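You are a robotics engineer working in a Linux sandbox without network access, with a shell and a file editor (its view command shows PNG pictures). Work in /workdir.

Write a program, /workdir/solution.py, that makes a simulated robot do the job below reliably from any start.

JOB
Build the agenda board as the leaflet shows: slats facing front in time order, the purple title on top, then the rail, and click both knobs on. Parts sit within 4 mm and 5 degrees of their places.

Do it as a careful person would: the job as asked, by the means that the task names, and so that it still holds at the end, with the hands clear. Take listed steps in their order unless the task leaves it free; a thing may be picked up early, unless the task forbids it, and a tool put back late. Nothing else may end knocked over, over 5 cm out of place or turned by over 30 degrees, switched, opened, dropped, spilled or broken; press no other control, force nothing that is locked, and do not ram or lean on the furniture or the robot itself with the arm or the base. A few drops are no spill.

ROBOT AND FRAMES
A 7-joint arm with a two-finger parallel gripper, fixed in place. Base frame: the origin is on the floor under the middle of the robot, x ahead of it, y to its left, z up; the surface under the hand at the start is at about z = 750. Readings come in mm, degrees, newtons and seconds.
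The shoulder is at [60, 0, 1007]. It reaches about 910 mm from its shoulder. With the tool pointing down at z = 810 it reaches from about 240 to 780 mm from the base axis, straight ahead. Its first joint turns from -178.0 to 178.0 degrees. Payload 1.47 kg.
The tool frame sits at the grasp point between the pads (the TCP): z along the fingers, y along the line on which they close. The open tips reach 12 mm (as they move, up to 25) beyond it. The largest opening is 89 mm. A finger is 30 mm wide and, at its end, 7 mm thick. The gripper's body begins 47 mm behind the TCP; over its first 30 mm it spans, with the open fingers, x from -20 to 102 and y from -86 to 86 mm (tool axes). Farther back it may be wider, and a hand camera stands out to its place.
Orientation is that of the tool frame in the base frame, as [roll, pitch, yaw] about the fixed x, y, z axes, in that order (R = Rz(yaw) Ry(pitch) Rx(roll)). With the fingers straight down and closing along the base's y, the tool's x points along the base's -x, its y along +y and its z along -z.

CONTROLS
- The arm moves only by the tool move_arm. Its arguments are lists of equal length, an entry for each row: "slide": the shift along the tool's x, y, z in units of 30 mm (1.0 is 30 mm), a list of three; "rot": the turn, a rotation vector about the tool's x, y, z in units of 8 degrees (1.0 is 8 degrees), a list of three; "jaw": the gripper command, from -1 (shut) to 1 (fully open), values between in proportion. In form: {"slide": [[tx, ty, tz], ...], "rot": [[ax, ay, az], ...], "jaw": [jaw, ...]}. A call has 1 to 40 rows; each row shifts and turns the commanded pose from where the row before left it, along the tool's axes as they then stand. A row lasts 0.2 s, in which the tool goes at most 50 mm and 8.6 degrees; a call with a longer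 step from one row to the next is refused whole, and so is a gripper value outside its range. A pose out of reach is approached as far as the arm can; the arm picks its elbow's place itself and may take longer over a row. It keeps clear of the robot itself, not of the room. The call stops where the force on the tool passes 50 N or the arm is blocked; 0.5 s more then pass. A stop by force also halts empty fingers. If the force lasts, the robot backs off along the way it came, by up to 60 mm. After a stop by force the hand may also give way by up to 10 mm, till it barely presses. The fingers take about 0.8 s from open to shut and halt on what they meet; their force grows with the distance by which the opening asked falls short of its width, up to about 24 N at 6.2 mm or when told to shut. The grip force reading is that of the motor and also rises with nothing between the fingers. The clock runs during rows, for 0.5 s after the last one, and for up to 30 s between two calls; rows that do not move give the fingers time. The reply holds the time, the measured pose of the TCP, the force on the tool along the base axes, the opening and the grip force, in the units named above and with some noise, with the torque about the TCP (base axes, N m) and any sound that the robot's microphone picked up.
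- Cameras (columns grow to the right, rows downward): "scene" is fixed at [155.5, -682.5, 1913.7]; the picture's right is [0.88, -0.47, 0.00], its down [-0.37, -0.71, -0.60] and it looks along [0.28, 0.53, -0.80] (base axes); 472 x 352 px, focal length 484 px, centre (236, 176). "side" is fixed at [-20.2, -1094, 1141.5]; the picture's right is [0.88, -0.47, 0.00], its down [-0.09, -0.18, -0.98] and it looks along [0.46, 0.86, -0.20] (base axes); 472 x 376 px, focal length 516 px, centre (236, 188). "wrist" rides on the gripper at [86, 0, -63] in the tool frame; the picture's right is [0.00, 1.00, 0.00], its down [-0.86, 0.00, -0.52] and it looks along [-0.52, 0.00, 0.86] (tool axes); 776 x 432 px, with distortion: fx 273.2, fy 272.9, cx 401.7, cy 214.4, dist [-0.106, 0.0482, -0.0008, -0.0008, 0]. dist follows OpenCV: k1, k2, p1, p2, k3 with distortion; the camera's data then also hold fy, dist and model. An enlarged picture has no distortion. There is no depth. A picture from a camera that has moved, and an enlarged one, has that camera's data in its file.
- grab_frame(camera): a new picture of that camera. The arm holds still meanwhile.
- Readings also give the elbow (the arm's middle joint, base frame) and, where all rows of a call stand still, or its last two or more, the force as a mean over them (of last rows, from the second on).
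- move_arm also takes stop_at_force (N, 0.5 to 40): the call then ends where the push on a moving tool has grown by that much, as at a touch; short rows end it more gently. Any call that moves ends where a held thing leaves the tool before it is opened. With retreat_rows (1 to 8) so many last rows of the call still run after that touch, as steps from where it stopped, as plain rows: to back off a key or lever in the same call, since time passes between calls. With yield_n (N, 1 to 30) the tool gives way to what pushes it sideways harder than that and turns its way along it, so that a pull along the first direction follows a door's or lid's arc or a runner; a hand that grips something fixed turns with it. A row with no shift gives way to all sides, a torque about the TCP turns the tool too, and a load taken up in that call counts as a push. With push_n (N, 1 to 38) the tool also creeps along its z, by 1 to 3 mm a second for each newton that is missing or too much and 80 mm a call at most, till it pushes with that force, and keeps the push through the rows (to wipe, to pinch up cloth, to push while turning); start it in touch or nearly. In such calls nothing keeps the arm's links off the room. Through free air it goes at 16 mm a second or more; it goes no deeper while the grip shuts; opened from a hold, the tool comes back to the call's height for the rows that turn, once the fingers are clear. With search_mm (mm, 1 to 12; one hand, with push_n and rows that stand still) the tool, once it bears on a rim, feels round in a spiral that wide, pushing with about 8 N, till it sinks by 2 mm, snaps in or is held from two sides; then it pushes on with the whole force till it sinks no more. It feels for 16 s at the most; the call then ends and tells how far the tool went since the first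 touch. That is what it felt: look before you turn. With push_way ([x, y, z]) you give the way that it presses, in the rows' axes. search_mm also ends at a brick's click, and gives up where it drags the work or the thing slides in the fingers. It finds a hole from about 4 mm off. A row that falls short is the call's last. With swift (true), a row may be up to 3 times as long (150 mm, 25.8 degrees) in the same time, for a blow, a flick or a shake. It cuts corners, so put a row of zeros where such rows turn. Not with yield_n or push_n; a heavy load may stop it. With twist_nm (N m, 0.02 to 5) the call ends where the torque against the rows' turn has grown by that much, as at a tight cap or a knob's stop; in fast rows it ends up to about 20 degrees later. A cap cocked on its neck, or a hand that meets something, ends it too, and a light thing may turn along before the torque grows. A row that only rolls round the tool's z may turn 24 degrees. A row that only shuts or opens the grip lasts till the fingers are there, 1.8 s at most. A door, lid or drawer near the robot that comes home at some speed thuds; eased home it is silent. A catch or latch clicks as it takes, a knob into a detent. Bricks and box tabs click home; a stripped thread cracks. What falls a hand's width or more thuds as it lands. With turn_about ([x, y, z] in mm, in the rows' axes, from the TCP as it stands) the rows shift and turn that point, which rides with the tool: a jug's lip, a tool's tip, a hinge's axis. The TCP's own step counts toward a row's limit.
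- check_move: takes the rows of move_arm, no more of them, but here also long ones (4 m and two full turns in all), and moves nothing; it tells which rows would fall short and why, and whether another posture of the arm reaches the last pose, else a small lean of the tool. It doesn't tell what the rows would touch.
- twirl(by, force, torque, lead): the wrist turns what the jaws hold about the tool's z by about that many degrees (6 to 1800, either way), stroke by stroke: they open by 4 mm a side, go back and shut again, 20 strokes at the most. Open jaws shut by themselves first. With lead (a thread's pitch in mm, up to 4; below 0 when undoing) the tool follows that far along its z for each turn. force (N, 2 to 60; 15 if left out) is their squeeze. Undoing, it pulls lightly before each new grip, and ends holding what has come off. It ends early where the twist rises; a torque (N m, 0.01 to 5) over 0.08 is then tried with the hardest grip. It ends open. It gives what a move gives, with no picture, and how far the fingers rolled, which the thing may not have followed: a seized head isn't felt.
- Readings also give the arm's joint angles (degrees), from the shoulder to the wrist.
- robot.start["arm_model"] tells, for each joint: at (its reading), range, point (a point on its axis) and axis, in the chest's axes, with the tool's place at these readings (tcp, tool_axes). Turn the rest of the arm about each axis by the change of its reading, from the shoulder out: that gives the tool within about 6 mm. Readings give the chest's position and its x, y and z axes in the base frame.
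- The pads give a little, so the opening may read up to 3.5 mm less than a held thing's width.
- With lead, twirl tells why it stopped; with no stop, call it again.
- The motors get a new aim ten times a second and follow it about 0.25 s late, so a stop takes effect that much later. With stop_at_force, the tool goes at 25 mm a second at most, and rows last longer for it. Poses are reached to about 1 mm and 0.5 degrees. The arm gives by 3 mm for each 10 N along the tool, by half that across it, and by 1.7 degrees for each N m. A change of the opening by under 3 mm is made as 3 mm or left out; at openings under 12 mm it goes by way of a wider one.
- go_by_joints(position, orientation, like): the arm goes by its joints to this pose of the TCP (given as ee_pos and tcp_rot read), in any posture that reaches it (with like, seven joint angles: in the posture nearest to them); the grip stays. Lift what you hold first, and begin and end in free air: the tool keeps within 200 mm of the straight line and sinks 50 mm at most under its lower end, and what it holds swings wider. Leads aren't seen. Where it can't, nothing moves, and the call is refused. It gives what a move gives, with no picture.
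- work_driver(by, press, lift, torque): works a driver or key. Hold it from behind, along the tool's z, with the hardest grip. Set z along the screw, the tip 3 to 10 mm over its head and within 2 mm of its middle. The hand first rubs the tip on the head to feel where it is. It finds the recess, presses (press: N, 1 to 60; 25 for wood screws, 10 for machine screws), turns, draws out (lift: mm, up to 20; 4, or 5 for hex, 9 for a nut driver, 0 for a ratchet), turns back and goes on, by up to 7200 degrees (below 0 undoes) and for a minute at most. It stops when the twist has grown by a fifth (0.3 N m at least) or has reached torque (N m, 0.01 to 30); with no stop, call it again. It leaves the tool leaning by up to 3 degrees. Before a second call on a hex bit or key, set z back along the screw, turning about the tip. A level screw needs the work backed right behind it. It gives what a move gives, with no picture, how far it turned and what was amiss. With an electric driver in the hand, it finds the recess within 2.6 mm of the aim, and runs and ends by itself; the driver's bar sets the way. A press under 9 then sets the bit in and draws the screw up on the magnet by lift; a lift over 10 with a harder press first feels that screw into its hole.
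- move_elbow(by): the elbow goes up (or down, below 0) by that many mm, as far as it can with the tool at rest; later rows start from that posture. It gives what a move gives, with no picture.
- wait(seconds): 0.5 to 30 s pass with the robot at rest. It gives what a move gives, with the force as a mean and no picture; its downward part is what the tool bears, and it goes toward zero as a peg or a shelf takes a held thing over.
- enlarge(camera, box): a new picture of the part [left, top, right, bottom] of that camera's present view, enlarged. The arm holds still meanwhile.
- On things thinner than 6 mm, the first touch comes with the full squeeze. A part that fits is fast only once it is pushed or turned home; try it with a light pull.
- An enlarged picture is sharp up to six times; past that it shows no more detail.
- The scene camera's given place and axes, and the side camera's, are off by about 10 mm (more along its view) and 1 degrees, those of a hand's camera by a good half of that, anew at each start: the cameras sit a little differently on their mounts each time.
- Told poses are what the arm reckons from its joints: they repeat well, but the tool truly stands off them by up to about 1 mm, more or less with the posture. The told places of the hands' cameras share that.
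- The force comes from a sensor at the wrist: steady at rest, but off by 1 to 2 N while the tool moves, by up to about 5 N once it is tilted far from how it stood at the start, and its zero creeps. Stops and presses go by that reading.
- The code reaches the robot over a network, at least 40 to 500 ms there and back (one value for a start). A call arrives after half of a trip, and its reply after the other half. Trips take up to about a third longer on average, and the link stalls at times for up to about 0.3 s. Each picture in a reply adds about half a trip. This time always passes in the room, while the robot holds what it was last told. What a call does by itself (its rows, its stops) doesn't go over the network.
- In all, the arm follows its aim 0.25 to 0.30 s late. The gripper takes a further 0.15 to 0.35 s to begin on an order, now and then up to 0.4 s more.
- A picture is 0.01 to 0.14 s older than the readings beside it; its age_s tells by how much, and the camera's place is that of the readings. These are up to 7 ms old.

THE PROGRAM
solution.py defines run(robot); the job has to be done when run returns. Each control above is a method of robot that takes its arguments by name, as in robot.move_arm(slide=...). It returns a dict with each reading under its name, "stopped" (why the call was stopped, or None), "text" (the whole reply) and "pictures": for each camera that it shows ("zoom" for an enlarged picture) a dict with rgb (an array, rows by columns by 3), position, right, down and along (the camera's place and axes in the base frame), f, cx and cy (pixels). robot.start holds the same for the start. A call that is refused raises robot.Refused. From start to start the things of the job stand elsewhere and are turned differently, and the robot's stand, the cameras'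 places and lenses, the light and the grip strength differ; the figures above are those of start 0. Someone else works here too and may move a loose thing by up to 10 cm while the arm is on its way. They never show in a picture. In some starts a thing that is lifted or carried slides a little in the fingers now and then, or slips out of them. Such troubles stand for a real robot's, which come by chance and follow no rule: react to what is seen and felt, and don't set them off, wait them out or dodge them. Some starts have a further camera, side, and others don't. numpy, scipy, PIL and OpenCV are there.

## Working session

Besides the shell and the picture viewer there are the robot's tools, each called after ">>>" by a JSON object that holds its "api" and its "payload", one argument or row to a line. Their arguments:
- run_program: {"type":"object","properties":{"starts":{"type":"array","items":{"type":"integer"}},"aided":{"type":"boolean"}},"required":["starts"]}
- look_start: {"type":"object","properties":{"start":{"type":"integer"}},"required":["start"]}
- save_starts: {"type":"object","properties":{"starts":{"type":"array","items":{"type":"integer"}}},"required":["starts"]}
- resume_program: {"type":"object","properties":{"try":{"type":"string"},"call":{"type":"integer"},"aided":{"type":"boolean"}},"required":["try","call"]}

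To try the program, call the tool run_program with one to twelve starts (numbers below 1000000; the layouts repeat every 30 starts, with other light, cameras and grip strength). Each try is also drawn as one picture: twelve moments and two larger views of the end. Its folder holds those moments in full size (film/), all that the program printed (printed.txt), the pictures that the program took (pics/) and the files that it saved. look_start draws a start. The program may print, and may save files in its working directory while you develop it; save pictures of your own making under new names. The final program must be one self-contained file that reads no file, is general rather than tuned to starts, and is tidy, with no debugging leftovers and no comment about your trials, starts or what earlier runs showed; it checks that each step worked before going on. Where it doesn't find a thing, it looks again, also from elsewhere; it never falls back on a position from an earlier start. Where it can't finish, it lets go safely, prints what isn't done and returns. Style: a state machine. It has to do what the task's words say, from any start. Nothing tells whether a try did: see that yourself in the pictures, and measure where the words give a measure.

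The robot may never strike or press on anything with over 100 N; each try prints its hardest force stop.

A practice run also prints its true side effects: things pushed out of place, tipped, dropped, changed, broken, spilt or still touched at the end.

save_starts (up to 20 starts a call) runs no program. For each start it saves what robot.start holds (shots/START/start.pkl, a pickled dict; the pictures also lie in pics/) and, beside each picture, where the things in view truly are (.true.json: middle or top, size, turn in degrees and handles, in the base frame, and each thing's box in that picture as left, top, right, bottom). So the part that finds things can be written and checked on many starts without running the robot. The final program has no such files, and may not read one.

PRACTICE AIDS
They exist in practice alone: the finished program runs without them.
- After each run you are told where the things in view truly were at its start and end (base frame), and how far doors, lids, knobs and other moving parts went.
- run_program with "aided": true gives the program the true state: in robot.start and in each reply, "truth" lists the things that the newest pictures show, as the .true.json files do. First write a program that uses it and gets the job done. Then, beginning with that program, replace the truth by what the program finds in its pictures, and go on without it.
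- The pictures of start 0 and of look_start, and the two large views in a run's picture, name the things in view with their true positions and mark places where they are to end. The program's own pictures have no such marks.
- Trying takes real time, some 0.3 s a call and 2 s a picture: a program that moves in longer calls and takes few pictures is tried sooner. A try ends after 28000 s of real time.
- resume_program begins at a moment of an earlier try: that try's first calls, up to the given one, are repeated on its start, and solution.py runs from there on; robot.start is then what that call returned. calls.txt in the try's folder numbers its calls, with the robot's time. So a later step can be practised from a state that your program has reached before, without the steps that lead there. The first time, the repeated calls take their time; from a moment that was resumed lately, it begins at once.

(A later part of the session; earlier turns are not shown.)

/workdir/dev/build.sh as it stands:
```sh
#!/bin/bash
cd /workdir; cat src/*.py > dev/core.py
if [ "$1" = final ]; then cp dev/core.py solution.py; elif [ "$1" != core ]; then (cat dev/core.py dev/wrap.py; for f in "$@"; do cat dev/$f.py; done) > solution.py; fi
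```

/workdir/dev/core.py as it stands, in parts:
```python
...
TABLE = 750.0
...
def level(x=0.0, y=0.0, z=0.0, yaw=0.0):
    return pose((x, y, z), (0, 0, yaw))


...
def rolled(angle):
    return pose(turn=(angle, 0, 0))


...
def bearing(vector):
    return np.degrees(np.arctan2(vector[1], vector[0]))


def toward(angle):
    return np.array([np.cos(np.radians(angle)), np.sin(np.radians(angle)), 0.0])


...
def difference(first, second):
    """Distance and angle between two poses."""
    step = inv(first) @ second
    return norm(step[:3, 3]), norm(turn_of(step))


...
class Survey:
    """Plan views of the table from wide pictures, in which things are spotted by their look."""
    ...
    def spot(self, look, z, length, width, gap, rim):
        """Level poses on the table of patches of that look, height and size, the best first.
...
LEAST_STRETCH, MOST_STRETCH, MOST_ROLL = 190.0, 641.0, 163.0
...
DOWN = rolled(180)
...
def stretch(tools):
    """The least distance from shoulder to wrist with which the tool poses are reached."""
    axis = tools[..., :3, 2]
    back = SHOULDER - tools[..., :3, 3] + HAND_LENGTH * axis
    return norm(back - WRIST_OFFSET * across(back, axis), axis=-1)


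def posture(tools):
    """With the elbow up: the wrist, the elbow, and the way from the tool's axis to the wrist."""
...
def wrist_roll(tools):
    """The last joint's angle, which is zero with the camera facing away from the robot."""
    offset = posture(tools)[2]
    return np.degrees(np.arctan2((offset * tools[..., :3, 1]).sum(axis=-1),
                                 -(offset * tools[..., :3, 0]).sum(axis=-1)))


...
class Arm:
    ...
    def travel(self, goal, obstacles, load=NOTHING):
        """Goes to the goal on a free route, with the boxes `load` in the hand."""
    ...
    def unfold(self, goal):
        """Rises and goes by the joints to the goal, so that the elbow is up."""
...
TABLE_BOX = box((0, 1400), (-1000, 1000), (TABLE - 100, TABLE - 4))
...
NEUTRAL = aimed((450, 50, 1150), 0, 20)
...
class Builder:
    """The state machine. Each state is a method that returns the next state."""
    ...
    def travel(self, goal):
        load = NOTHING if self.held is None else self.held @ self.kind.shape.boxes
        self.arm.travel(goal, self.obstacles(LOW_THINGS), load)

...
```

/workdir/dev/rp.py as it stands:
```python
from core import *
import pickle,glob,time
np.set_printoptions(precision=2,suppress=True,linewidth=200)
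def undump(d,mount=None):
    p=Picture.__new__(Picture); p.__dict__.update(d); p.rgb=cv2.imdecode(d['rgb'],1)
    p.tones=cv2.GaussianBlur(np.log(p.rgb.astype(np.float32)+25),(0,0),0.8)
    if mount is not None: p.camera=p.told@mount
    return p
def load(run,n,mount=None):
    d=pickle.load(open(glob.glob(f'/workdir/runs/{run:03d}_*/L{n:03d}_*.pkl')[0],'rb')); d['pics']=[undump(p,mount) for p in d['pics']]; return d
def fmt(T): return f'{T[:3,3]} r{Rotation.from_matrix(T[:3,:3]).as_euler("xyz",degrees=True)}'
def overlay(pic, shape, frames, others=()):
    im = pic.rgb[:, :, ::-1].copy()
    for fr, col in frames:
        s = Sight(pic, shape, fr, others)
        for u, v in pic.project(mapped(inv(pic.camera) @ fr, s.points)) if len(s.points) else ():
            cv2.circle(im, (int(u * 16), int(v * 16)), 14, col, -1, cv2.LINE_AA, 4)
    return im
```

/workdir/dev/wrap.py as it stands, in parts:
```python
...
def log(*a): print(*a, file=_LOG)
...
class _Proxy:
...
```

```bash
cd /workdir/dev; for s in 60 62 77 78 80 66; do echo "-- $s"; grep -A45 -m1 "== PICK rail" ../runs/017_start$s/log.txt | grep -E "^==|L[0-9]" | cut -c1-130 | sed -E 's/ +/ /g' | head -16; done; python3 scan.py '015*' | grep -o -E "^[0-9a-z_]+|[A-Z]+ rail:[^|]*" | tr '\n' ' '
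```

```text
-- 60
== PICK rail call 243 real 547
 L064_RAIL sup 0.73 d [-1.79 -0.92 -0.28] r [-0. 0.03 -0.25] at [ 521.61 -276.44 763.23] r[ 0.02 0.05 -61.67] 0.4s
== GAUGE rail call 249 real 554
 L065_RAIL sup 0.70 d [1.15 0.39 0.63] r [-0.01 -0.33 -0.15] at [ 521.6 -277.25 794.42] r[ -0.01 0.29 -61.35] 0.5s
 L066_RAIL sup 0.75 d [0.63 0.31 7.07] r [-0.01 3.51 0.06] at [ 522.15 -277.87 786. ] r[ -0.01 -3.55 -61.56] 1.9s
== CARRY rail call 251 real 559
== INSERT rail call 252 real 562
 L067_RAIL sup 0.80 d [-0.41 1.14 -0.08] r [-0.01 0.32 -0.09] at [494.98 77.1 983.27] r[ 0.22 -0.54 -7.52] 0.5s
 L068_POST sup 0.98 d [-0.23 -0.41 0.17] r [-0.02 -0.04 0.24] at [604.09 91.21 757.69] r[ 0.02 0.04 172.81] 0.1s
== RELEASE rail call 256 real 570
 L069_RAIL sup 0.97 d [-0.5 1.17 0.17] r [-0.01 -0.29 0.14] at [498.73 103.98 954.31] r[-0.12 0.33 -7.69] 0.1s
== CHECK rail call 260 real 574
 L070_RAIL sup 0.97 d [-1.11 0.8 -0.35] r [ 0.02 0.01 -0.1 ] at [500.06 104.45 955.17] r[ 0.02 0.02 172.47] 0.1s
== FIND knob call 263 real 577
 L071_KNOB sup 0.76 d [-7.1 -3.21 -0.08] r [0.01 0.01 0. ] at [ 746.9 -295.21 749.92] r[0.01 0.01 0. ] 0.2s
== PLAN knob call 265 real 580
-- 62
== PICK rail call 229 real 526
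 L065_RAIL sup 0.73 d [-0.87 -0.55 -0.2 ] r [-0. 0.03 -0.11] at [575.48 18.03 763.32] r[ 0.02 0.04 89.78] 0.7s
== GAUGE rail call 236 real 536
 L066_RAIL sup 0.80 d [ 1.38 -0.44 0.9 ] r [ 0.01 -1.79 0.12] at [576.02 19.53 796.07] r[-0.18 1.83 89.61] 0.3s
 L067_RAIL sup 0.86 d [-0.19 -0.23 6.31] r [ 0.01 2.79 -0.11] at [576.35 19.51 788.27] r[-0.18 -2.76 89.84] 0.8s
== CARRY rail call 239 real 541
== INSERT rail call 241 real 545
 L068_RAIL sup 0.91 d [-1.38 0.9 -0.49] r [-0. 0.4 0.05] at [621.07 259.76 983.23] r[ 0.03 -0.54 3.15] 0.2s
 L069_POST sup 0.92 d [ 0.07 -0.67 -0.28] r [0.03 0.07 0.07] at [725.06 294.2 757.27] r[ -0.04 -0.07 -176.53] 0.0s
== RELEASE rail call 246 real 551
 L070_RAIL sup 0.96 d [-0.71 1.17 0.13] r [ 0. -0.41 0.08] at [618.69 286.94 953.71] r[0.17 0.58 3.04] 0.3s
== CHECK rail call 250 real 556
 L071_RAIL sup 0.97 d [ 0.25 1.04 -0.28] r [0.01 0.01 0.12] at [619.24 287.4 955.27] r[ 0.01 0.01 -176.48] 0.1s
== FIND knob call 254 real 560
-- 77
== PICK rail call 233 real 500
 L065_RAIL sup 0.89 d [-0.13 -1.09 -0.51] r [0. 0.06 0.08] at [517.3 -88.5 763.21] r[ -0.05 0.06 -80.67] 0.2s
== GAUGE rail call 239 real 508
 L066_RAIL sup 0.73 d [0.43 0.66 0.83] r [-0. -0.03 0.19] at [517.4 -89.65 793.86] r[ 0.09 -0.01 -80.85] 0.9s
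 L067_RAIL sup 0.74 d [0.07 0.92 6.48] r [0.01 3.2 0.09] at [517.23 -90.47 786.51] r[ 0.1 -3.24 -80.75] 1.2s
== CARRY rail call 241 real 512
== INSERT rail call 243 real 516
 L068_RAIL sup 0.95 d [-1.89 -0.7 0.7 ] r [ 0. 0.11 -0.05] at [505.71 127.84 982.76] r[ 0.07 -0.13 7.9 ] 0.1s
 L069_RAIL sup 0.94 d [-2.12 -0.8 2.07] r [0.01 1.04 0.05] at [505.79 128.01 980.91] r[ 0.07 -1.06 7.81] 0.7s
 L070_POST sup 0.92 d [-0.36 0.04 0.08] r [0. 0. 0.15] at [607.6 171.34 757.68] r[ -0. 0. -171.87] 0.3s
== RELEASE rail call 248 real 523
 L071_RAIL sup 0.95 d [-1.13 0.23 0.04] r [ 0. -0.02 -0.04] at [502.32 155.74 953.05] r[-0.03 -0.25 8.2 ] 0.8s
== CHECK rail call 252 real 528
 L072_RAIL sup 0.95 d [ 0.35 0.83 -0.2 ] r [0.03 0.01 0.22] at [502.75 155.71 955.4 ] r[ 0.03 0.01 -171.81] 0.1s
== FIND knob call 255 real 531
 L073_KNOB sup 0.77 d [-0.86 -2.22 -0.06] r [ 0. -0. 0.] at [ 684.14 -228.22 749.94] r[ 0. -0. -0.] 0.3s
-- 78
== PICK rail call 274 real 594
 L074_RAIL sup 0.93 d [-1.1 -0.09 -0.38] r [ 0. 0.06 -0.06] at [482.31 -16.29 763.09] r[ -0.04 0.07 -74.04] 0.6s
== GAUGE rail call 280 real 604
 L075_RAIL sup 0.80 d [0.32 0.85 0.7 ] r [-0. -0. 0.21] at [482.21 -17.9 794.5 ] r[ 0.18 0.07 -74.04] 0.6s
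 L076_RAIL sup 0.83 d [0.1 1.13 5.83] r [0. 2.79 0.15] at [482.12 -18.69 787.93] r[ 0.2 -2.72 -73.98] 0.9s
== CARRY rail call 282 real 607
== INSERT rail call 284 real 611
 L077_RAIL sup 0.90 d [-1.16 0.09 0.27] r [0.01 0.1 0.08] at [608.99 232.39 983.62] r[ 0.07 -0.11 -11.95] 0.6s
 L078_POST sup 0.89 d [-0.38 0.14 -0.14] r [-0. -0.02 0.17] at [719.03 238.11 757.45] r[ -0. 0.02 168.2 ] 0.3s
== RELEASE rail call 288 real 618
 L079_RAIL sup 0.93 d [-0.62 -0.2 0.3 ] r [ 0.01 -0.15 0.15] at [614.72 259.9 953.71] r[ 0.09 0.14 -12.13] 0.2s
== CHECK rail call 292 real 623
 L080_RAIL sup 0.93 d [-0.48 -0.12 -0.94] r [-0.06 -0.02 -0.12] at [615.12 259.92 954.66] r[ -0.06 -0.02 -12.08] 0.0s
== FIND knob call 295 real 626
 L081_KNOB sup 0.77 d [-1.44 3.43 -0.05] r [-0. -0.01 0. ] at [ 542.56 -195.57 749.95] r[-0. -0.01 0. ] 0.3s
== PLAN knob call 297 real 629
-- 80
== PICK rail call 272 real 664
 L074_RAIL sup 0.68 d [-0.93 0.17 -0.23] r [0. 0.03 0.01] at [ 544.53 -190.41 763.23] r[ -0.04 0.04 -96.19] 0.6s
== GAUGE rail call 278 real 673
 L075_RAIL sup 0.71 d [ 0.48 -0.22 0.35] r [ 0.01 -0.8 0.16] at [ 544.35 -190.57 795.95] r[ 0.1 0.74 -96.32] 0.5s
 L076_RAIL sup 0.76 d [ 0.01 -0.39 6.46] r [0.01 2.74 0.22] at [ 544.47 -191.29 788. ] r[ 0.11 -2.8 -96.38] 1.6s
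== CARRY rail call 280 real 678
== INSERT rail call 282 real 685
 L077_RAIL sup 0.91 d [ 1.24 -0.86 0.72] r [ 0.01 0.57 -0.06] at [620.1 27.02 981.58] r[-0.16 -0.64 0.35] 0.8s
 L078_POST sup 0.86 d [-0.35 1.21 0.09] r [-0.04 -0.01 -0.17] at [724.4 56.42 757.52] r[ 0.04 0.01 -179.73] 1.0s
== RELEASE rail call 286 real 693
 L079_RAIL sup 0.96 d [ 0.76 -0.04 0.07] r [-0. -0.51 0.15] at [619. 55.68 953.91] r[0.07 0.18 0.31] 0.2s
== CHECK rail call 290 real 699
 L080_RAIL sup 0.97 d [ 0.57 0.2 -0.28] r [-0.04 -0. -0.12] at [619.29 54.76 955.16] r[-0.04 -0. 0.32] 0.1s
== FIND knob call 293 real 702
 L081_KNOB sup 0.76 d [ 1.81 3.6 -0.06] r [-0. 0. 0.] at [ 731.81 -249.4 749.94] r[-0. 0. -0.] 0.2s
== PLAN knob call 295 real 704
-- 66
== PICK rail call 241 real 598
 L067_RAIL sup 0.98 d [ 0.58 -0.25 -0.56] r [0. 0.07 0.07] at [ 576.27 -159.39 763.04] r[ 0. 0.06 -103.63] 0.0s
== GAUGE rail call 247 real 607
 L068_RAIL sup 0.80 d [-0.26 -1.18 0.47] r [0.01 0.02 0.07] at [ 576.76 -159.45 794.36] r[ 0.01 0.04 -103.67] 0.3s
 L069_RAIL sup 0.82 d [-0.56 -1.11 4.32] r [ 0.02 2.27 -0.22] at [ 576.43 -159.86 789.34] r[ 0.02 -2.21 -103.38] 0.8s
== CARRY rail call 249 real 610
== INSERT rail call 251 real 617
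 L070_RAIL sup 0.93 d [-1.21 0.74 0.23] r [0. 3.65 0.18] at [542.3 163.1 980.77] r[-0.11 -3.71 58.39] 0.1s
 L071_POST sup 0.93 d [-0.61 0.07 0.15] r [0. 0.01 0.04] at [620.4 239.54 757.66] r[ -0.01 0. -121.26] 0.0s
== RELEASE rail call 256 real 624
 L072_RAIL sup 0.95 d [-0.41 0.45 -0. ] r [ 0. -0.28 0.31] at [564.88 148.2 954.69] r[-0.21 0.38 58.3 ] 0.1s
== CHECK rail call 260 real 630
 L073_RAIL sup 0.91 d [-0.77 0.42 -0.73] r [-0.06 0. -0.2 ] at [565.19 148.44 954.78] r[-0.06 0. 58.5 ] 0.4s
== FIND knob call 263 real 635
 L074_KNOB sup 0.81 d [-1.49 2.13 -0.08] r [ 0. -0. 0.] at [ 674.52 -268.87 749.92] r[ 0. -0. -0.] 0.2s
== PLAN knob call 265 real 638
015_start31 015_start33 015_start40 015_start46 GAUGE rail:L066 d[1,0,6] r[0,2,0]  015_start50 015_start52 015_start53 GAUGE rail:L066 d[0,1,7] r[0,3,0]  015_start54 015_start55 015_start56 015_start57 015_start58 
```

```bash
cd /workdir/dev; cat > t18.py <<'E'
import json,glob,pickle,numpy as np
names={}
for f in sorted(glob.glob('/workdir/shots/*/pics/*scene*.true.json')):
    d=json.load(open(f)); d=d if isinstance(d,list) else d.get('things',d)
    pl=[t for t in d if 'plinth' in t['name']]
    ks=[t for t in d if 'black knob' in t['name']]
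    if pl and ks: print(f.split('/')[3],[ (round(np.hypot(*(np.array(k['centre'])-pl[0]['centre'])[:2])),k['centre'][:2]) for k in ks],[t['centre'][1] for t in d if 'control unit' in t['name']],end='; ')
    for t in d: names.setdefault(t['name'],(t.get('centre'),t.get('size')))
print()
for k,v in names.items(): print(k,v)
s=pickle.load(open('/workdir/shots/0/start.pkl','rb')); print(s['arm_model'])
E
python3 t18.py | cut -c1-3000
cat > exp2.py <<'E'
def heading_of(tool):
    return bearing((tool[0, 0] - tool[1, 1], tool[1, 0] + tool[0, 1]))
def run(robot):
    global _B
    _B = b = Builder(_Proxy(robot)); arm = b.arm
    arm.unfold(NEUTRAL)
    r = robot.check_move(slide=[[30,0,0]], rot=[[0,0,0]], jaw=[1]); log({k:v for k,v in r.items() if k!='pictures'})
    for r in (470, 620):
      for way in (0, 20, 45, 70, 100, 125):
        for side in (1, -1):
            # tool points level toward `way`, camera on the left or right
            goal = level(60 + r, 0, 1060, way + 90 * side) @ DOWN @ rolled(-90 * side)
            if goal[:3, 2] @ toward(way) < 0: goal = level(60 + r, 0, 1060, way + 90 * side) @ DOWN @ rolled(90 * side)
            w, e, o = posture(goal)
            log(f'>> r{r} way{way} side{side} stretch {stretch(goal):.0f} roll {wrist_roll(goal):.0f} elbow {e}')
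            if not LEAST_STRETCH < stretch(goal) < MOST_STRETCH: continue
            try:
                arm.travel(goal, TABLE_BOX[None]); log('<< reached', np.round(difference(arm.tool, goal), 1))
            except (Trouble, robot.Refused) as t: log('<< trouble', t, np.round(difference(arm.tool, goal), 1))
            try:
                arm.travel(NEUTRAL, TABLE_BOX[None])
            except (Trouble, robot.Refused) as t: log('<< trouble back', t)
            if arm.twisted or difference(arm.tool, NEUTRAL)[0] > 5: log('<< twisted'); arm.unfold(NEUTRAL)
E
./build.sh exp2
```

```text
0 [(470, [746.0, -294.0]), (504, [702.0, -355.0])] []; 1 [(243, [593.0, -48.0]), (437, [777.0, -173.0])] []; 10 [(423, [725.0, -221.0]), (482, [642.0, -305.0])] []; 11 [(328, [611.0, -304.0]), (424, [602.0, -400.0])] []; 12 [(306, [589.0, -253.0]), (453, [665.0, -393.0])] []; 13 [(365, [611.0, -197.0]), (437, [715.0, -262.0])] []; 14 [(400, [695.0, -121.0]), (482, [691.0, -213.0])] []; 15 [(422, [740.0, -290.0]), (326, [623.0, -252.0])] []; 16 [(459, [657.0, -425.0]), (437, [557.0, -431.0])] []; 17 [(290, [677.0, -75.0]), (425, [684.0, -227.0])] []; 18 [(271, [580.0, -8.0]), (462, [543.0, -195.0])] []; 19 [(293, [614.0, -249.0]), (451, [780.0, -349.0])] []; 2 [(286, [682.0, 9.0]), (407, [735.0, -103.0])] []; 20 [(211, [765.0, -96.0]), (324, [732.0, -248.0])] []; 21 [(350, [797.0, -216.0]), (412, [724.0, -296.0])] []; 22 [(372, [617.0, -205.0]), (397, [662.0, -216.0])] []; 23 [(358, [621.0, -215.0]), (403, [580.0, -266.0])] []; 24 [(354, [610.0, -276.0]), (401, [615.0, -326.0])] []; 25 [(351, [565.0, -161.0]), (406, [605.0, -207.0])] []; 26 [(387, [773.0, -251.0]), (379, [561.0, -303.0])] []; 27 [(294, [589.0, -232.0]), (306, [645.0, -232.0])] []; 28 [(431, [695.0, -432.0]), (381, [621.0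, -395.0])] []; 29 [(290, [569.0, -265.0]), (360, [571.0, -336.0])] []; 3 [(410, [705.0, -117.0]), (493, [786.0, -171.0])] []; 30 [(470, [746.0, -294.0]), (504, [702.0, -355.0])] []; 31 [(243, [593.0, -48.0]), (437, [777.0, -173.0])] []; 32 [(286, [682.0, 9.0]), (407, [735.0, -103.0])] []; 33 [(410, [705.0, -117.0]), (493, [786.0, -171.0])] []; 34 [(392, [762.0, -184.0]), (494, [768.0, -293.0])] []; 35 [(386, [775.0, -135.0]), (409, [708.0, -223.0])] []; 36 [(384, [678.0, -219.0]), (431, [674.0, -269.0])] []; 37 [(382, [570.0, -209.0]), (386, [738.0, -196.0])] []; 38 [(318, [629.0, -161.0]), (403, [685.0, -230.0])] []; 39 [(393, [695.0, -249.0]), (417, [765.0, -204.0])] []; 4 [(392, [762.0, -184.0]), (494, [768.0, -293.0])] []; 5 [(386, [775.0, -135.0]), (409, [708.0, -223.0])] []; 6 [(385, [678.0, -219.0]), (432, [674.0, -269.0])] []; 7 [(382, [570.0, -209.0]), (386, [738.0, -196.0])] []; 8 [(318, [629.0, -161.0]), (403, [685.0, -230.0])] []; 9 [(393, [695.0, -249.0]), (417, [765.0, -204.0])] []; 
agenda plinth ([499.0, 106.0, 768.0], [270.0, 110.0, 36.0])
grooved post ([617.0, -56.0, 864.0], [24.0, 18.0, 216.0])
blue slat ([540.0, 317.0, 768.0], [200.0, 5.0, 24.0])
teal slat ([641.0, 332.0, 768.0], [200.0, 5.0, 24.0])
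green slat ([473.0, 307.0, 768.0], [200.0, 5.0, 24.0])
yellow slat ([574.0, 322.0, 768.0], [200.0, 5.0, 24.0])
orange slat ([439.0, 302.0, 768.0], [200.0, 5.0, 24.0])
red slat ([607.0, 327.0, 768.0], [200.0, 5.0, 24.0])
purple slat ([506.0, 312.0, 768.0], [200.0, 5.0, 24.0])
top rail ([523.0, -277.0, 768.0], [248.0, 22.0, 8.0])
black knob ([746.0, -294.0, 763.0], [25.0, 25.0, 26.0])
slat rack ([540.0, 317.0, 757.0], [188.0, 228.0, 15.0])
rail rest ([559.0, -197.0, 757.0], [154.0, 56.0, 14.0])
red plug ([598.0, -385.0, 756.0], [15.0, 13.0, 49.0])
post block ([765.0, -85.0, 768.0], [110.0, 60.0, 36.0])
agenda board leaflet ([883.0, 106.0, 883.0], [420.0, 193.0, 265.0])
{'at': [42.22, -12.38, -2.99, 110.38, -0.66, 81.98, -140.62], 'range': [[-175.0, 175.0], [-116.0, 118.0], [-175.0, 175.0], [-3.0, 181.0], [-175.0, 175.0], [-95.0, 178.0], [-175.0, 175.0]], 'point': [[60.0, 0.0, 0.0], [60.0, 0.0, 0.0], [13.5, -42.2, 286.2], [53.2, -9.8, 297.4], [324.2, 211.6, 326.4], [324.2, 211.6, 326.4], [383.0, 259.8, 229.4]], 'axis': [[0.0, 0.0, 1.0], [-0.6719, 0.7406, 0.0], [-0.1588, -0.1441, 0.9767], [-0.6334, 0.7738, 0.0112], [0.7653, 0.6284, -0.1395], [-0.6346, 0.7728, -0.0002], [0.0002, -0.0002, -1.0]], 'slides': [False, False, False, False, False, False, False], 'tcp': [383.0, 259.8, 79.6], 'tool_axes': [[-1.0, -0.0002, -0.0002], [-0.0002, 1.0, -0.0002], [0.0002, -0.0002, -1.0]]}
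```

>>> {"api": "run_program", "payload": {
  "starts": [0],
  "aided": true
}}

```text
start 0: the program ran to its end; ended at 303 s after 59 calls; force stops 0; side effects: none; picture: runs/018_start0/film.png
truly, at the start (base frame, mm): agenda plinth middle [499.0, 106.0, 768.0], turned 172.0 degrees; grooved post middle [617.0, -56.0, 864.0], turned -113.0 degrees; grooved post middle [593.0, -112.0, 864.0], turned 67.0 degrees; blue slat middle [540.0, 317.0, 768.0], turned -81.0 degrees; teal slat middle [641.0, 332.0, 768.0], turned -81.0 degrees; green slat middle [473.0, 307.0, 768.0], turned -81.0 degrees; yellow slat middle [574.0, 322.0, 768.0], turned -81.0 degrees; orange slat middle [439.0, 302.0, 768.0], turned -81.0 degrees; red slat middle [607.0, 327.0, 768.0], turned -81.0 degrees; purple slat middle [506.0, 312.0, 768.0], turned -81.0 degrees; top rail middle [523.0, -277.0, 768.0], turned -62.0 degrees; black knob middle [746.0, -294.0, 763.0], turned 177.0 degrees; black knob middle [702.0, -355.0, 763.0], turned -126.0 degrees; slat rack middle [540.0, 317.0, 757.0], turned -81.0 degrees
truly, at the end (base frame, mm): agenda plinth middle [499.0, 106.0, 768.0], turned 172.0 degrees; grooved post middle [617.0, -56.0, 864.0], turned -113.0 degrees; grooved post middle [593.0, -112.0, 864.0], turned 67.0 degrees; blue slat middle [540.0, 317.0, 768.0], turned -81.0 degrees; teal slat middle [641.0, 332.0, 768.0], turned -81.0 degrees; green slat middle [473.0, 307.0, 768.0], turned -81.0 degrees; yellow slat middle [574.0, 322.0, 768.0], turned -81.0 degrees; orange slat middle [439.0, 302.0, 768.0], turned -81.0 degrees; red slat middle [607.0, 327.0, 768.0], turned -81.0 degrees; purple slat middle [506.0, 312.0, 768.0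], turned -81.0 degrees; top rail middle [523.0, -277.0, 768.0], turned -62.0 degrees; black knob middle [746.0, -294.0, 763.0], turned 177.0 degrees; black knob middle [702.0, -355.0, 763.0], turned -126.0 degrees; post block middle [605.0, -84.0, 768.0], turned -113.0 degrees
```

```bash
cd /workdir/dev; grep -v route ../runs/018_start0/log.txt | grep -v truth | sed -E 's/ +/ /g; s/, /,/g; s/F\[[^]]*\] w[0-9.]+//; s/\] \[[^]]*\] /] /' | cut -c1-420 | head -130
```

```text
 #1 1.6 move4 [382.7,259.4,1150.1]  j[42,-10,-3,98,0,92,-141] e[61,-2,1305] 
 #2 5.7 go_b0 [449.8,49.7,1150.0]  j[16,-31,-5,122,-7,69,13] e[-41,-35,1285] 
>> r470 way0 side1 stretch 224 roll 90 elbow [ -32.61 -0. 1289.82]
 #3 12.1 move23 [529.6,0.3,1059.6]  j[33,-34,-34,157,-176,40,68] e[-30,-93,1275] 
 #4 13.3 move0 [529.8,0.3,1059.6]  j[33,-34,-34,157,-176,40,68] e[-30,-93,1275] 
<< reached [0.5 0.1]
 #5 18.9 move23 [449.6,50.5,1150.5]  j[22,-32,-9,122,-10,70,15] e[-38,-49,1284] 
>> r470 way0 side-1 stretch 224 roll -90 elbow [ -32.61 0. 1289.82]
 #6 27.8 move40 [519.4,6.8,1071.0]  j[58,-28,-30,149,-103,73,-151] e[32,-95,1288] 
 #7 30.0 move6 [529.4,0.1,1059.3]  j[52,-46,-55,158,-171,42,-133] e[-24,-177,1231] 
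 #8 31.4 move0 [529.8,-0.1,1059.7]  j[37,-36,-39,157,-174,40,-116] e[-30,-108,1269] 
<< reached [0.4 0.2]
 #9 40.4 move40 [460.6,43.8,1137.3]  j[20,-22,-20,113,13,80,-36] e[8,-37,1298] 
 #10 42.5 move6 [449.7,49.9,1149.7]  j[8,-31,1,122,-2,69,9] e[-46,-13,1285] 
>> r470 way20 side1 stretch 216 roll 121 elbow [ -16.56 16.24 1294.13]
 #11 51.5 move40 [524.3,2.6,1065.7]  j[-26,-20,2,150,104,66,140] e[15,24,1300] 
 #12 53.0 move3 [529.6,-0.6,1058.7]  j[-22,-26,10,158,137,54,124] e[-12,38,1293] 
<< reached [1.5 0.1]
 #13 62.0 move40 [455.9,46.6,1143.2]  j[1,-26,11,117,-10,75,30] e[-21,8,1293] 
 #14 63.4 move3 [450.1,50.0,1149.4]  j[7,-31,2,122,-2,69,9] e[-46,-11,1285] 
>> r470 way20 side-1 stretch 216 roll -59 elbow [ -16.56 16.24 1294.13]
 #15 68.7 move21 [530.6,-0.3,1059.1]  j[28,-31,-38,154,138,38,-75] e[-27,-82,1280] 
 #16 70.3 move0 [530.6,0.0,1059.9]  j[-2,-26,-9,156,137,48,-62] e[-20,-5,1294] 
<< reached [0.6 0.1]
 #17 75.5 move21 [450.4,50.2,1149.6]  j[-10,-32,13,122,7,69,1] e[-49,32,1282] 
>> r470 way45 side1 stretch 274 roll 134 elbow [ 57.48 1.34 1304.59]
 #18 84.4 move40 [530.6,-0.8,1059.8]  j[-50,-11,20,146,104,82,134] e[68,19,1304] 
<< reached [1. 0.2]
 #19 93.3 move40 [450.0,50.3,1150.6]  j[-14,-33,16,122,9,70,-1] e[-49,42,1281] 
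>> r470 way45 side-1 stretch 274 roll -46 elbow [ 57.48 1.34 1304.59]
 #20 98.0 move18 [530.2,-0.5,1060.7]  j[-4,-12,-22,146,100,74,-47] e[46,-19,1304] 
<< reached [0.9 0.3]
 #21 102.4 move18 [449.9,50.1,1149.8]  j[-13,-33,15,122,8,70,0] e[-49,39,1281] 
>> r470 way70 side1 stretch 379 roll 136 elbow [ 138.39 -50.09 1289.69]
 #22 110.8 move37 [529.7,-0.1,1060.2]  j[-56,9,25,125,80,96,137] e[129,-64,1289] 
<< reached [0.4 0.2]
 #23 119.1 move37 [450.4,50.3,1150.0]  j[-16,-33,17,122,10,70,-1] e[-48,46,1281] 
>> r470 way70 side-1 stretch 379 roll -44 elbow [ 138.39 -50.09 1289.69]
 #24 123.0 move14 [530.6,-1.0,1059.0]  j[-14,9,-19,125,83,102,-44] e[146,-40,1289] 
<< reached [1.5 0.3]
 #25 126.7 move14 [449.6,49.8,1149.8]  j[-15,-33,17,122,9,70,-1] e[-49,45,1280] 
>> r470 way100 side1 stretch 510 roll 140 elbow [ 228.74 -93.81 1233.47]
 #26 134.1 move33 [529.5,-0.2,1060.0]  j[-50,33,28,95,57,112,144] e[204,-137,1229] 
<< reached [0.5 0.3]
 #27 141.7 move33 [450.0,49.9,1150.1]  j[-18,-33,19,122,11,70,-2] e[-48,54,1279] 
>> r470 way100 side-1 stretch 510 roll -40 elbow [ 228.74 -93.81 1233.47]
 #28 145.3 move13 [530.5,-0.2,1059.5]  j[-22,31,-8,93,68,124,-42] e[236,-81,1233] 
<< reached [0.7 0.2]
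 #29 148.9 move13 [451.0,49.5,1150.2]  j[-15,-33,17,122,9,70,-1] e[-48,45,1281] 
>> r470 way125 side1 stretch 604 roll 145 elbow [ 300.22 -102.08 1149.97]
 #30 155.8 move30 [529.1,-0.1,1060.2]  j[-37,53,26,62,48,134,152] e[284,-138,1147] 
<< reached [0.9 0.1]
 #31 162.8 move30 [449.6,51.0,1149.5]  j[-19,-34,20,122,12,70,-3] e[-48,56,1279] 
>> r470 way125 side-1 stretch 604 roll -35 elbow [ 300.22 -102.08 1149.97]
 #32 166.9 move16 [530.1,-0.5,1060.5]  j[-23,51,1,59,60,142,-35] e[299,-103,1151] 
<< reached [0.7 0.4]
 #33 171.8 move16 [450.2,49.9,1148.8]  j[-16,-33,18,122,10,70,-1] e[-48,48,1280] 
>> r620 way0 side1 stretch 374 roll 90 elbow [ 121.59 0. 1298.16]
 #34 178.4 move23 [679.7,0.4,1061.0]  j[-120,-73,90,131,-9,-70,-12] e[243,218,1094] 
 #35 180.8 move0 [679.8,-0.0,1060.9]  j[-160,-23,157,133,-2,-64,-80] e[216,35,1258] 
<< reached [0.9 0.1]
 #36 188.2 move23 [449.6,50.1,1149.8]  j[-34,-37,28,121,20,73,-10] e[-43,98,1269] 
 #37 189.8 move0 [449.6,49.6,1150.0]  j[-4,-32,9,122,4,69,4] e[-48,17,1284] 
>> r620 way0 side-1 stretch 374 roll -90 elbow [ 121.59 -0. 1298.16]
 #38 198.8 move40 [648.9,7.4,1071.5]  j[18,1,-3,124,-102,54,-147] e[115,15,1299] 
 #39 202.3 move6 [679.4,1.8,1059.5]  j[96,-26,-92,129,-175,42,-120] e[125,-126,1269] 
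 #40 203.5 move0 [680.0,0.6,1059.5]  j[96,-26,-92,129,-175,42,-120] e[125,-126,1269] 
<< reached [0.8 0.1]
 #41 212.5 move40 [480.2,43.6,1137.8]  j[96,36,-128,106,50,101,-66] e[86,151,1262] 
 #42 214.7 move6 [449.8,50.4,1150.7]  j[99,64,-138,117,53,98,-37] e[55,248,1172] 
 #43 216.0 move0 [450.3,50.7,1150.2]  j[105,59,-138,118,49,93,-34] e[34,233,1191] 
<< twisted
 #44 220.3 go_b0 [449.8,49.9,1149.9]  j[17,-31,-6,122,-7,70,13] e[-41,-36,1285] 
>> r620 way20 side1 stretch 365 roll 118 elbow [ 130.64 -9.58 1295.94]
 #45 229.2 move40 [662.9,3.4,1065.9]  j[-14,5,-1,124,110,58,139] e[134,-20,1295] 
 #46 230.7 move3 [680.1,-0.5,1059.9]  j[-10,4,3,128,142,49,118] e[131,-11,1296] 
<< reached [0.5 0.3]
 #47 239.6 move40 [466.3,46.4,1143.5]  j[12,-24,2,116,-15,75,34] e[-8,-12,1297] 
 #48 241.1 move3 [449.3,49.9,1149.1]  j[15,-31,-4,122,-6,69,12] e[-43,-32,1285] 
>> r620 way20 side-1 stretch 365 roll -62 elbow [ 130.64 -9.58 1295.94]
 #49 246.3 move21 [680.2,-0.9,1059.9]  j[30,5,-38,128,142,50,-60] e[132,4,1296] 
<< reached [0.9 0.3]
 #50 251.5 move21 [450.2,50.5,1150.4]  j[16,-31,-5,122,-7,70,13] e[-40,-35,1285] 
>> r620 way45 side1 stretch 413 roll 136 elbow [ 173.6 -37.98 1279.43]
 #51 260.5 move40 [680.1,-0.9,1060.8]  j[-20,14,2,117,108,70,136] e[173,-40,1279] 
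<< reached [1.2 0.2]
 #52 269.5 move40 [449.7,50.9,1149.7]  j[16,-31,-5,122,-7,69,12] e[-43,-33,1284] 
>> r620 way45 side-1 stretch 413 roll -44 elbow [ 173.6 -37.98 1279.43]
 #53 274.2 move18 [680.2,0.1,1059.9]  j[16,17,-38,118,114,78,-41] e[188,3,1276] 
<< reached [0.2 0.3]
 #54 278.8 move18 [450.4,50.3,1150.3]  j[17,-31,-6,122,-7,69,13] e[-41,-37,1285] 
>> r620 way70 side1 stretch 510 roll 146 elbow [ 237.95 -78.66 1232.2 ]
 #55 287.1 move37 [680.6,0.3,1060.2]  j[-25,31,2,94,87,92,146] e[237,-82,1232] 
<< reached [0.7 0.1]
 #56 295.4 move37 [450.0,51.0,1149.2]  j[15,-31,-4,122,-6,69,12] e[-42,-31,1285] 
>> r620 way70 side-1 stretch 510 roll -34 elbow [ 237.95 -78.66 1232.2 ]
 #57 299.4 move14 [679.6,-0.8,1059.7]  j[0,35,-33,94,101,106,-34] e[263,-26,1223] 
<< reached [0.9 0.2]
 #58 303.3 move14 [449.6,50.0,1150.2]  j[19,-31,-7,122,-9,70,14] e[-40,-42,1284] 
>> r620 way100 side1 stretch 643 roll 168 elbow [ 327.86 -116.35 1064.27]
>> r620 way100 side-1 stretch 643 roll -12 elbow [ 327.86 -116.35 1064.27]
>> r620 way125 side1 stretch 743 roll 172 elbow [ 339.8 -98.11 1032.55]
>> r620 way125 side-1 stretch 743 roll -8 elbow [ 339.8 -98.11 1032.55]
```

```bash
cd /workdir; ls shots/2/pics shots/32/pics shots/8/pics; grep -l "mic" shots/*/pics/*.true.json | head; python3 - <<'E'
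import json,glob
for f in glob.glob('/workdir/shots/*/pics/*.true.json'):
    d=json.load(open(f)); d=d if isinstance(d,list) else d.get('things',d)
    for t in d:
        if 'mic' in t['name'] or 'control' in t['name'] or 'unit' in t['name']: print(f[15:35],t['name'],t['centre'],t['size'])
E
```

```text
shots/2/pics:
000_scene.json
000_scene.png
000_scene.true.json
000_side.json
000_side.png
000_side.true.json
000_wrist.json
000_wrist.png
000_wrist.true.json

shots/32/pics:
000_scene.json
000_scene.png
000_scene.true.json
000_side.json
000_side.png
000_side.true.json
000_wrist.json
000_wrist.png
000_wrist.true.json

shots/8/pics:
000_scene.json
000_scene.png
000_scene.true.json
000_side.json
000_side.png
000_side.true.json
000_wrist.json
000_wrist.png
000_wrist.true.json
```

```bash
cd /workdir/dev; cat > t19.py <<'E'
from rp import *
import sys
ims=[]
for r,n in (('017_start68',2),('017_start62',1)):
    ps=[undump(p) for p in pickle.load(open(f'/workdir/runs/{r}/survey{n}.pkl','rb'))]
    ims+= [p.rgb[:,:,::-1] for p in ps[:2]]
    if n==2:
        s=Survey(ps)
        for look in ('metal','any','dark'):
            for z in (60,110,160):
                print(look,z,[(int(a[0,3]),int(a[1,3])) for a in s.spot(look,TABLE+z,21,21,12,14)[:4]])
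cv2.imwrite('../tmp/a.png',np.vstack([np.hstack(ims[:2]),np.hstack(ims[2:])]))
E
timeout 200 python3 t19.py
```

```text
metal 60 [(220, -574), (502, -112), (523, -34), (514, -58)]
metal 110 [(589, -550), (484, -115), (505, -37), (220, 353)]
metal 160 [(490, -31), (466, -124), (586, -523), (781, -418)]
any 60 [(220, -574), (502, -112), (523, -34), (445, 377)]
any 110 [(466, 515), (484, -115), (589, -550), (370, 518)]
any 160 [(601, -154), (490, -31), (622, 32), (466, -124)]
dark 60 [(220, -580), (637, 128), (223, -556), (613, 35)]
dark 110 [(370, 515), (631, 38), (220, 104), (586, -127)]
dark 160 [(625, 173), (601, -157), (724, -418), (580, 38)]
```

View /workdir/tmp/a.png

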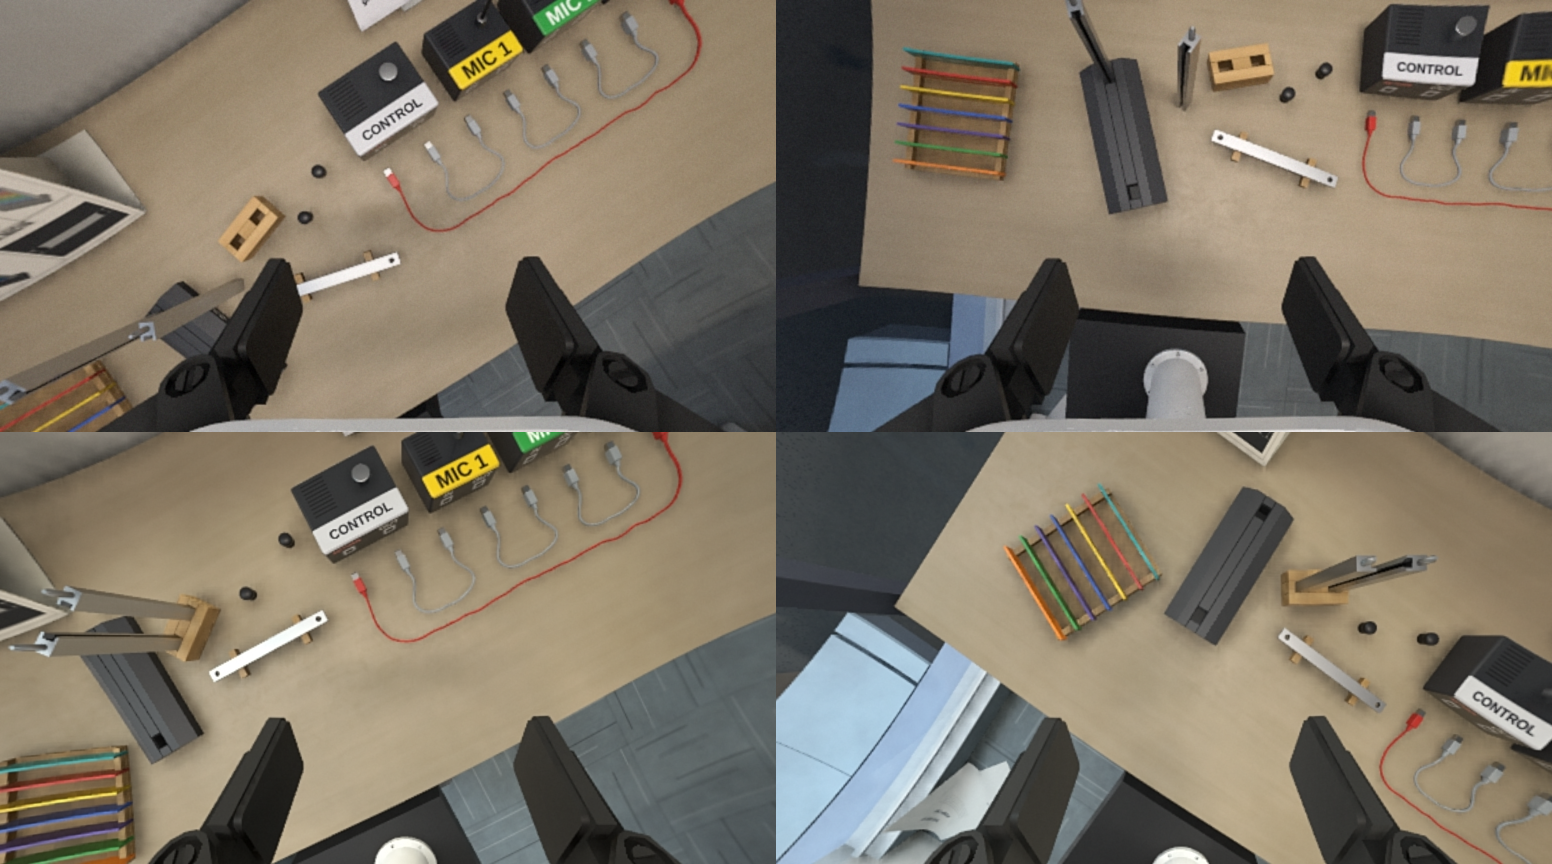

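```bash
cd /workdir/dev; cat > t19.py <<'E'
from rp import *
import sys
for n in (2,3,4,5):
    ps=[undump(p) for p in pickle.load(open(f'/workdir/runs/017_start68/survey{n}.pkl','rb'))]
    s=Survey(ps)
    for look,z,w in (('metal',198,15),('any',198,15),('metal',198,9)):
        print(n,look,z,w,[(int(a[0,3]),int(a[1,3])) for a in s.spot(look,TABLE+z,w,w,12,14)[:5]])
a=cv2.imread('/workdir/shots/2/pics/000_side.png'); b=cv2.imread('/workdir/shots/2/pics/000_scene.png')
cv2.imwrite('../tmp/a.png',cv2.resize(np.hstack([a[:352],b]),None,fx=1.5,fy=1.5))
print(open('/workdir/shots/2/pics/000_side.json').read())
E
timeout 200 python3 t19.py
```

```text
2 metal 198 15 [(583, -559), (583, -502), (583, -445), (628, 173), (481, -25)]
2 any 198 15 [(628, 173), (577, -190), (583, -559), (577, -133), (634, -190)]
2 metal 198 9 [(514, -253), (583, -445), (580, -559), (583, -502), (628, 170)]
3 metal 198 15 [(604, -472), (604, -415), (598, 29), (601, -358), (460, -199)]
3 any 198 15 [(604, -472), (595, 32), (604, -415), (544, -133), (544, 140)]
3 metal 198 9 [(595, 29), (601, -361), (601, -415), (601, -472), (604, -523)]
4 metal 198 15 [(547, -511), (550, -400), (550, -457), (601, 29), (550, -343)]
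4 any 198 15 [(547, -511), (592, 32), (547, -457), (550, -400), (607, -223)]
4 metal 198 9 [(547, -400), (547, -343), (547, -457), (547, -511), (625, 170)]
5 metal 198 15 [(583, -556), (481, -25), (583, -502), (628, 173), (583, -445)]
5 any 198 15 [(622, 170), (580, -136), (634, -190), (583, -556), (577, -190)]
5 metal 198 9 [(580, -445), (580, -502), (580, -559), (514, -253), (598, 35)]
{"position": [-71.8, -441.1, 1218.9], "right": [0.6721, -0.7404, 0.0], "down": [-0.2629, -0.2386, -0.9348], "along": [0.6922, 0.6283, -0.3551], "f": 516.5, "cx": 236.0, "cy": 188.0, "age_s": 0.042}
```

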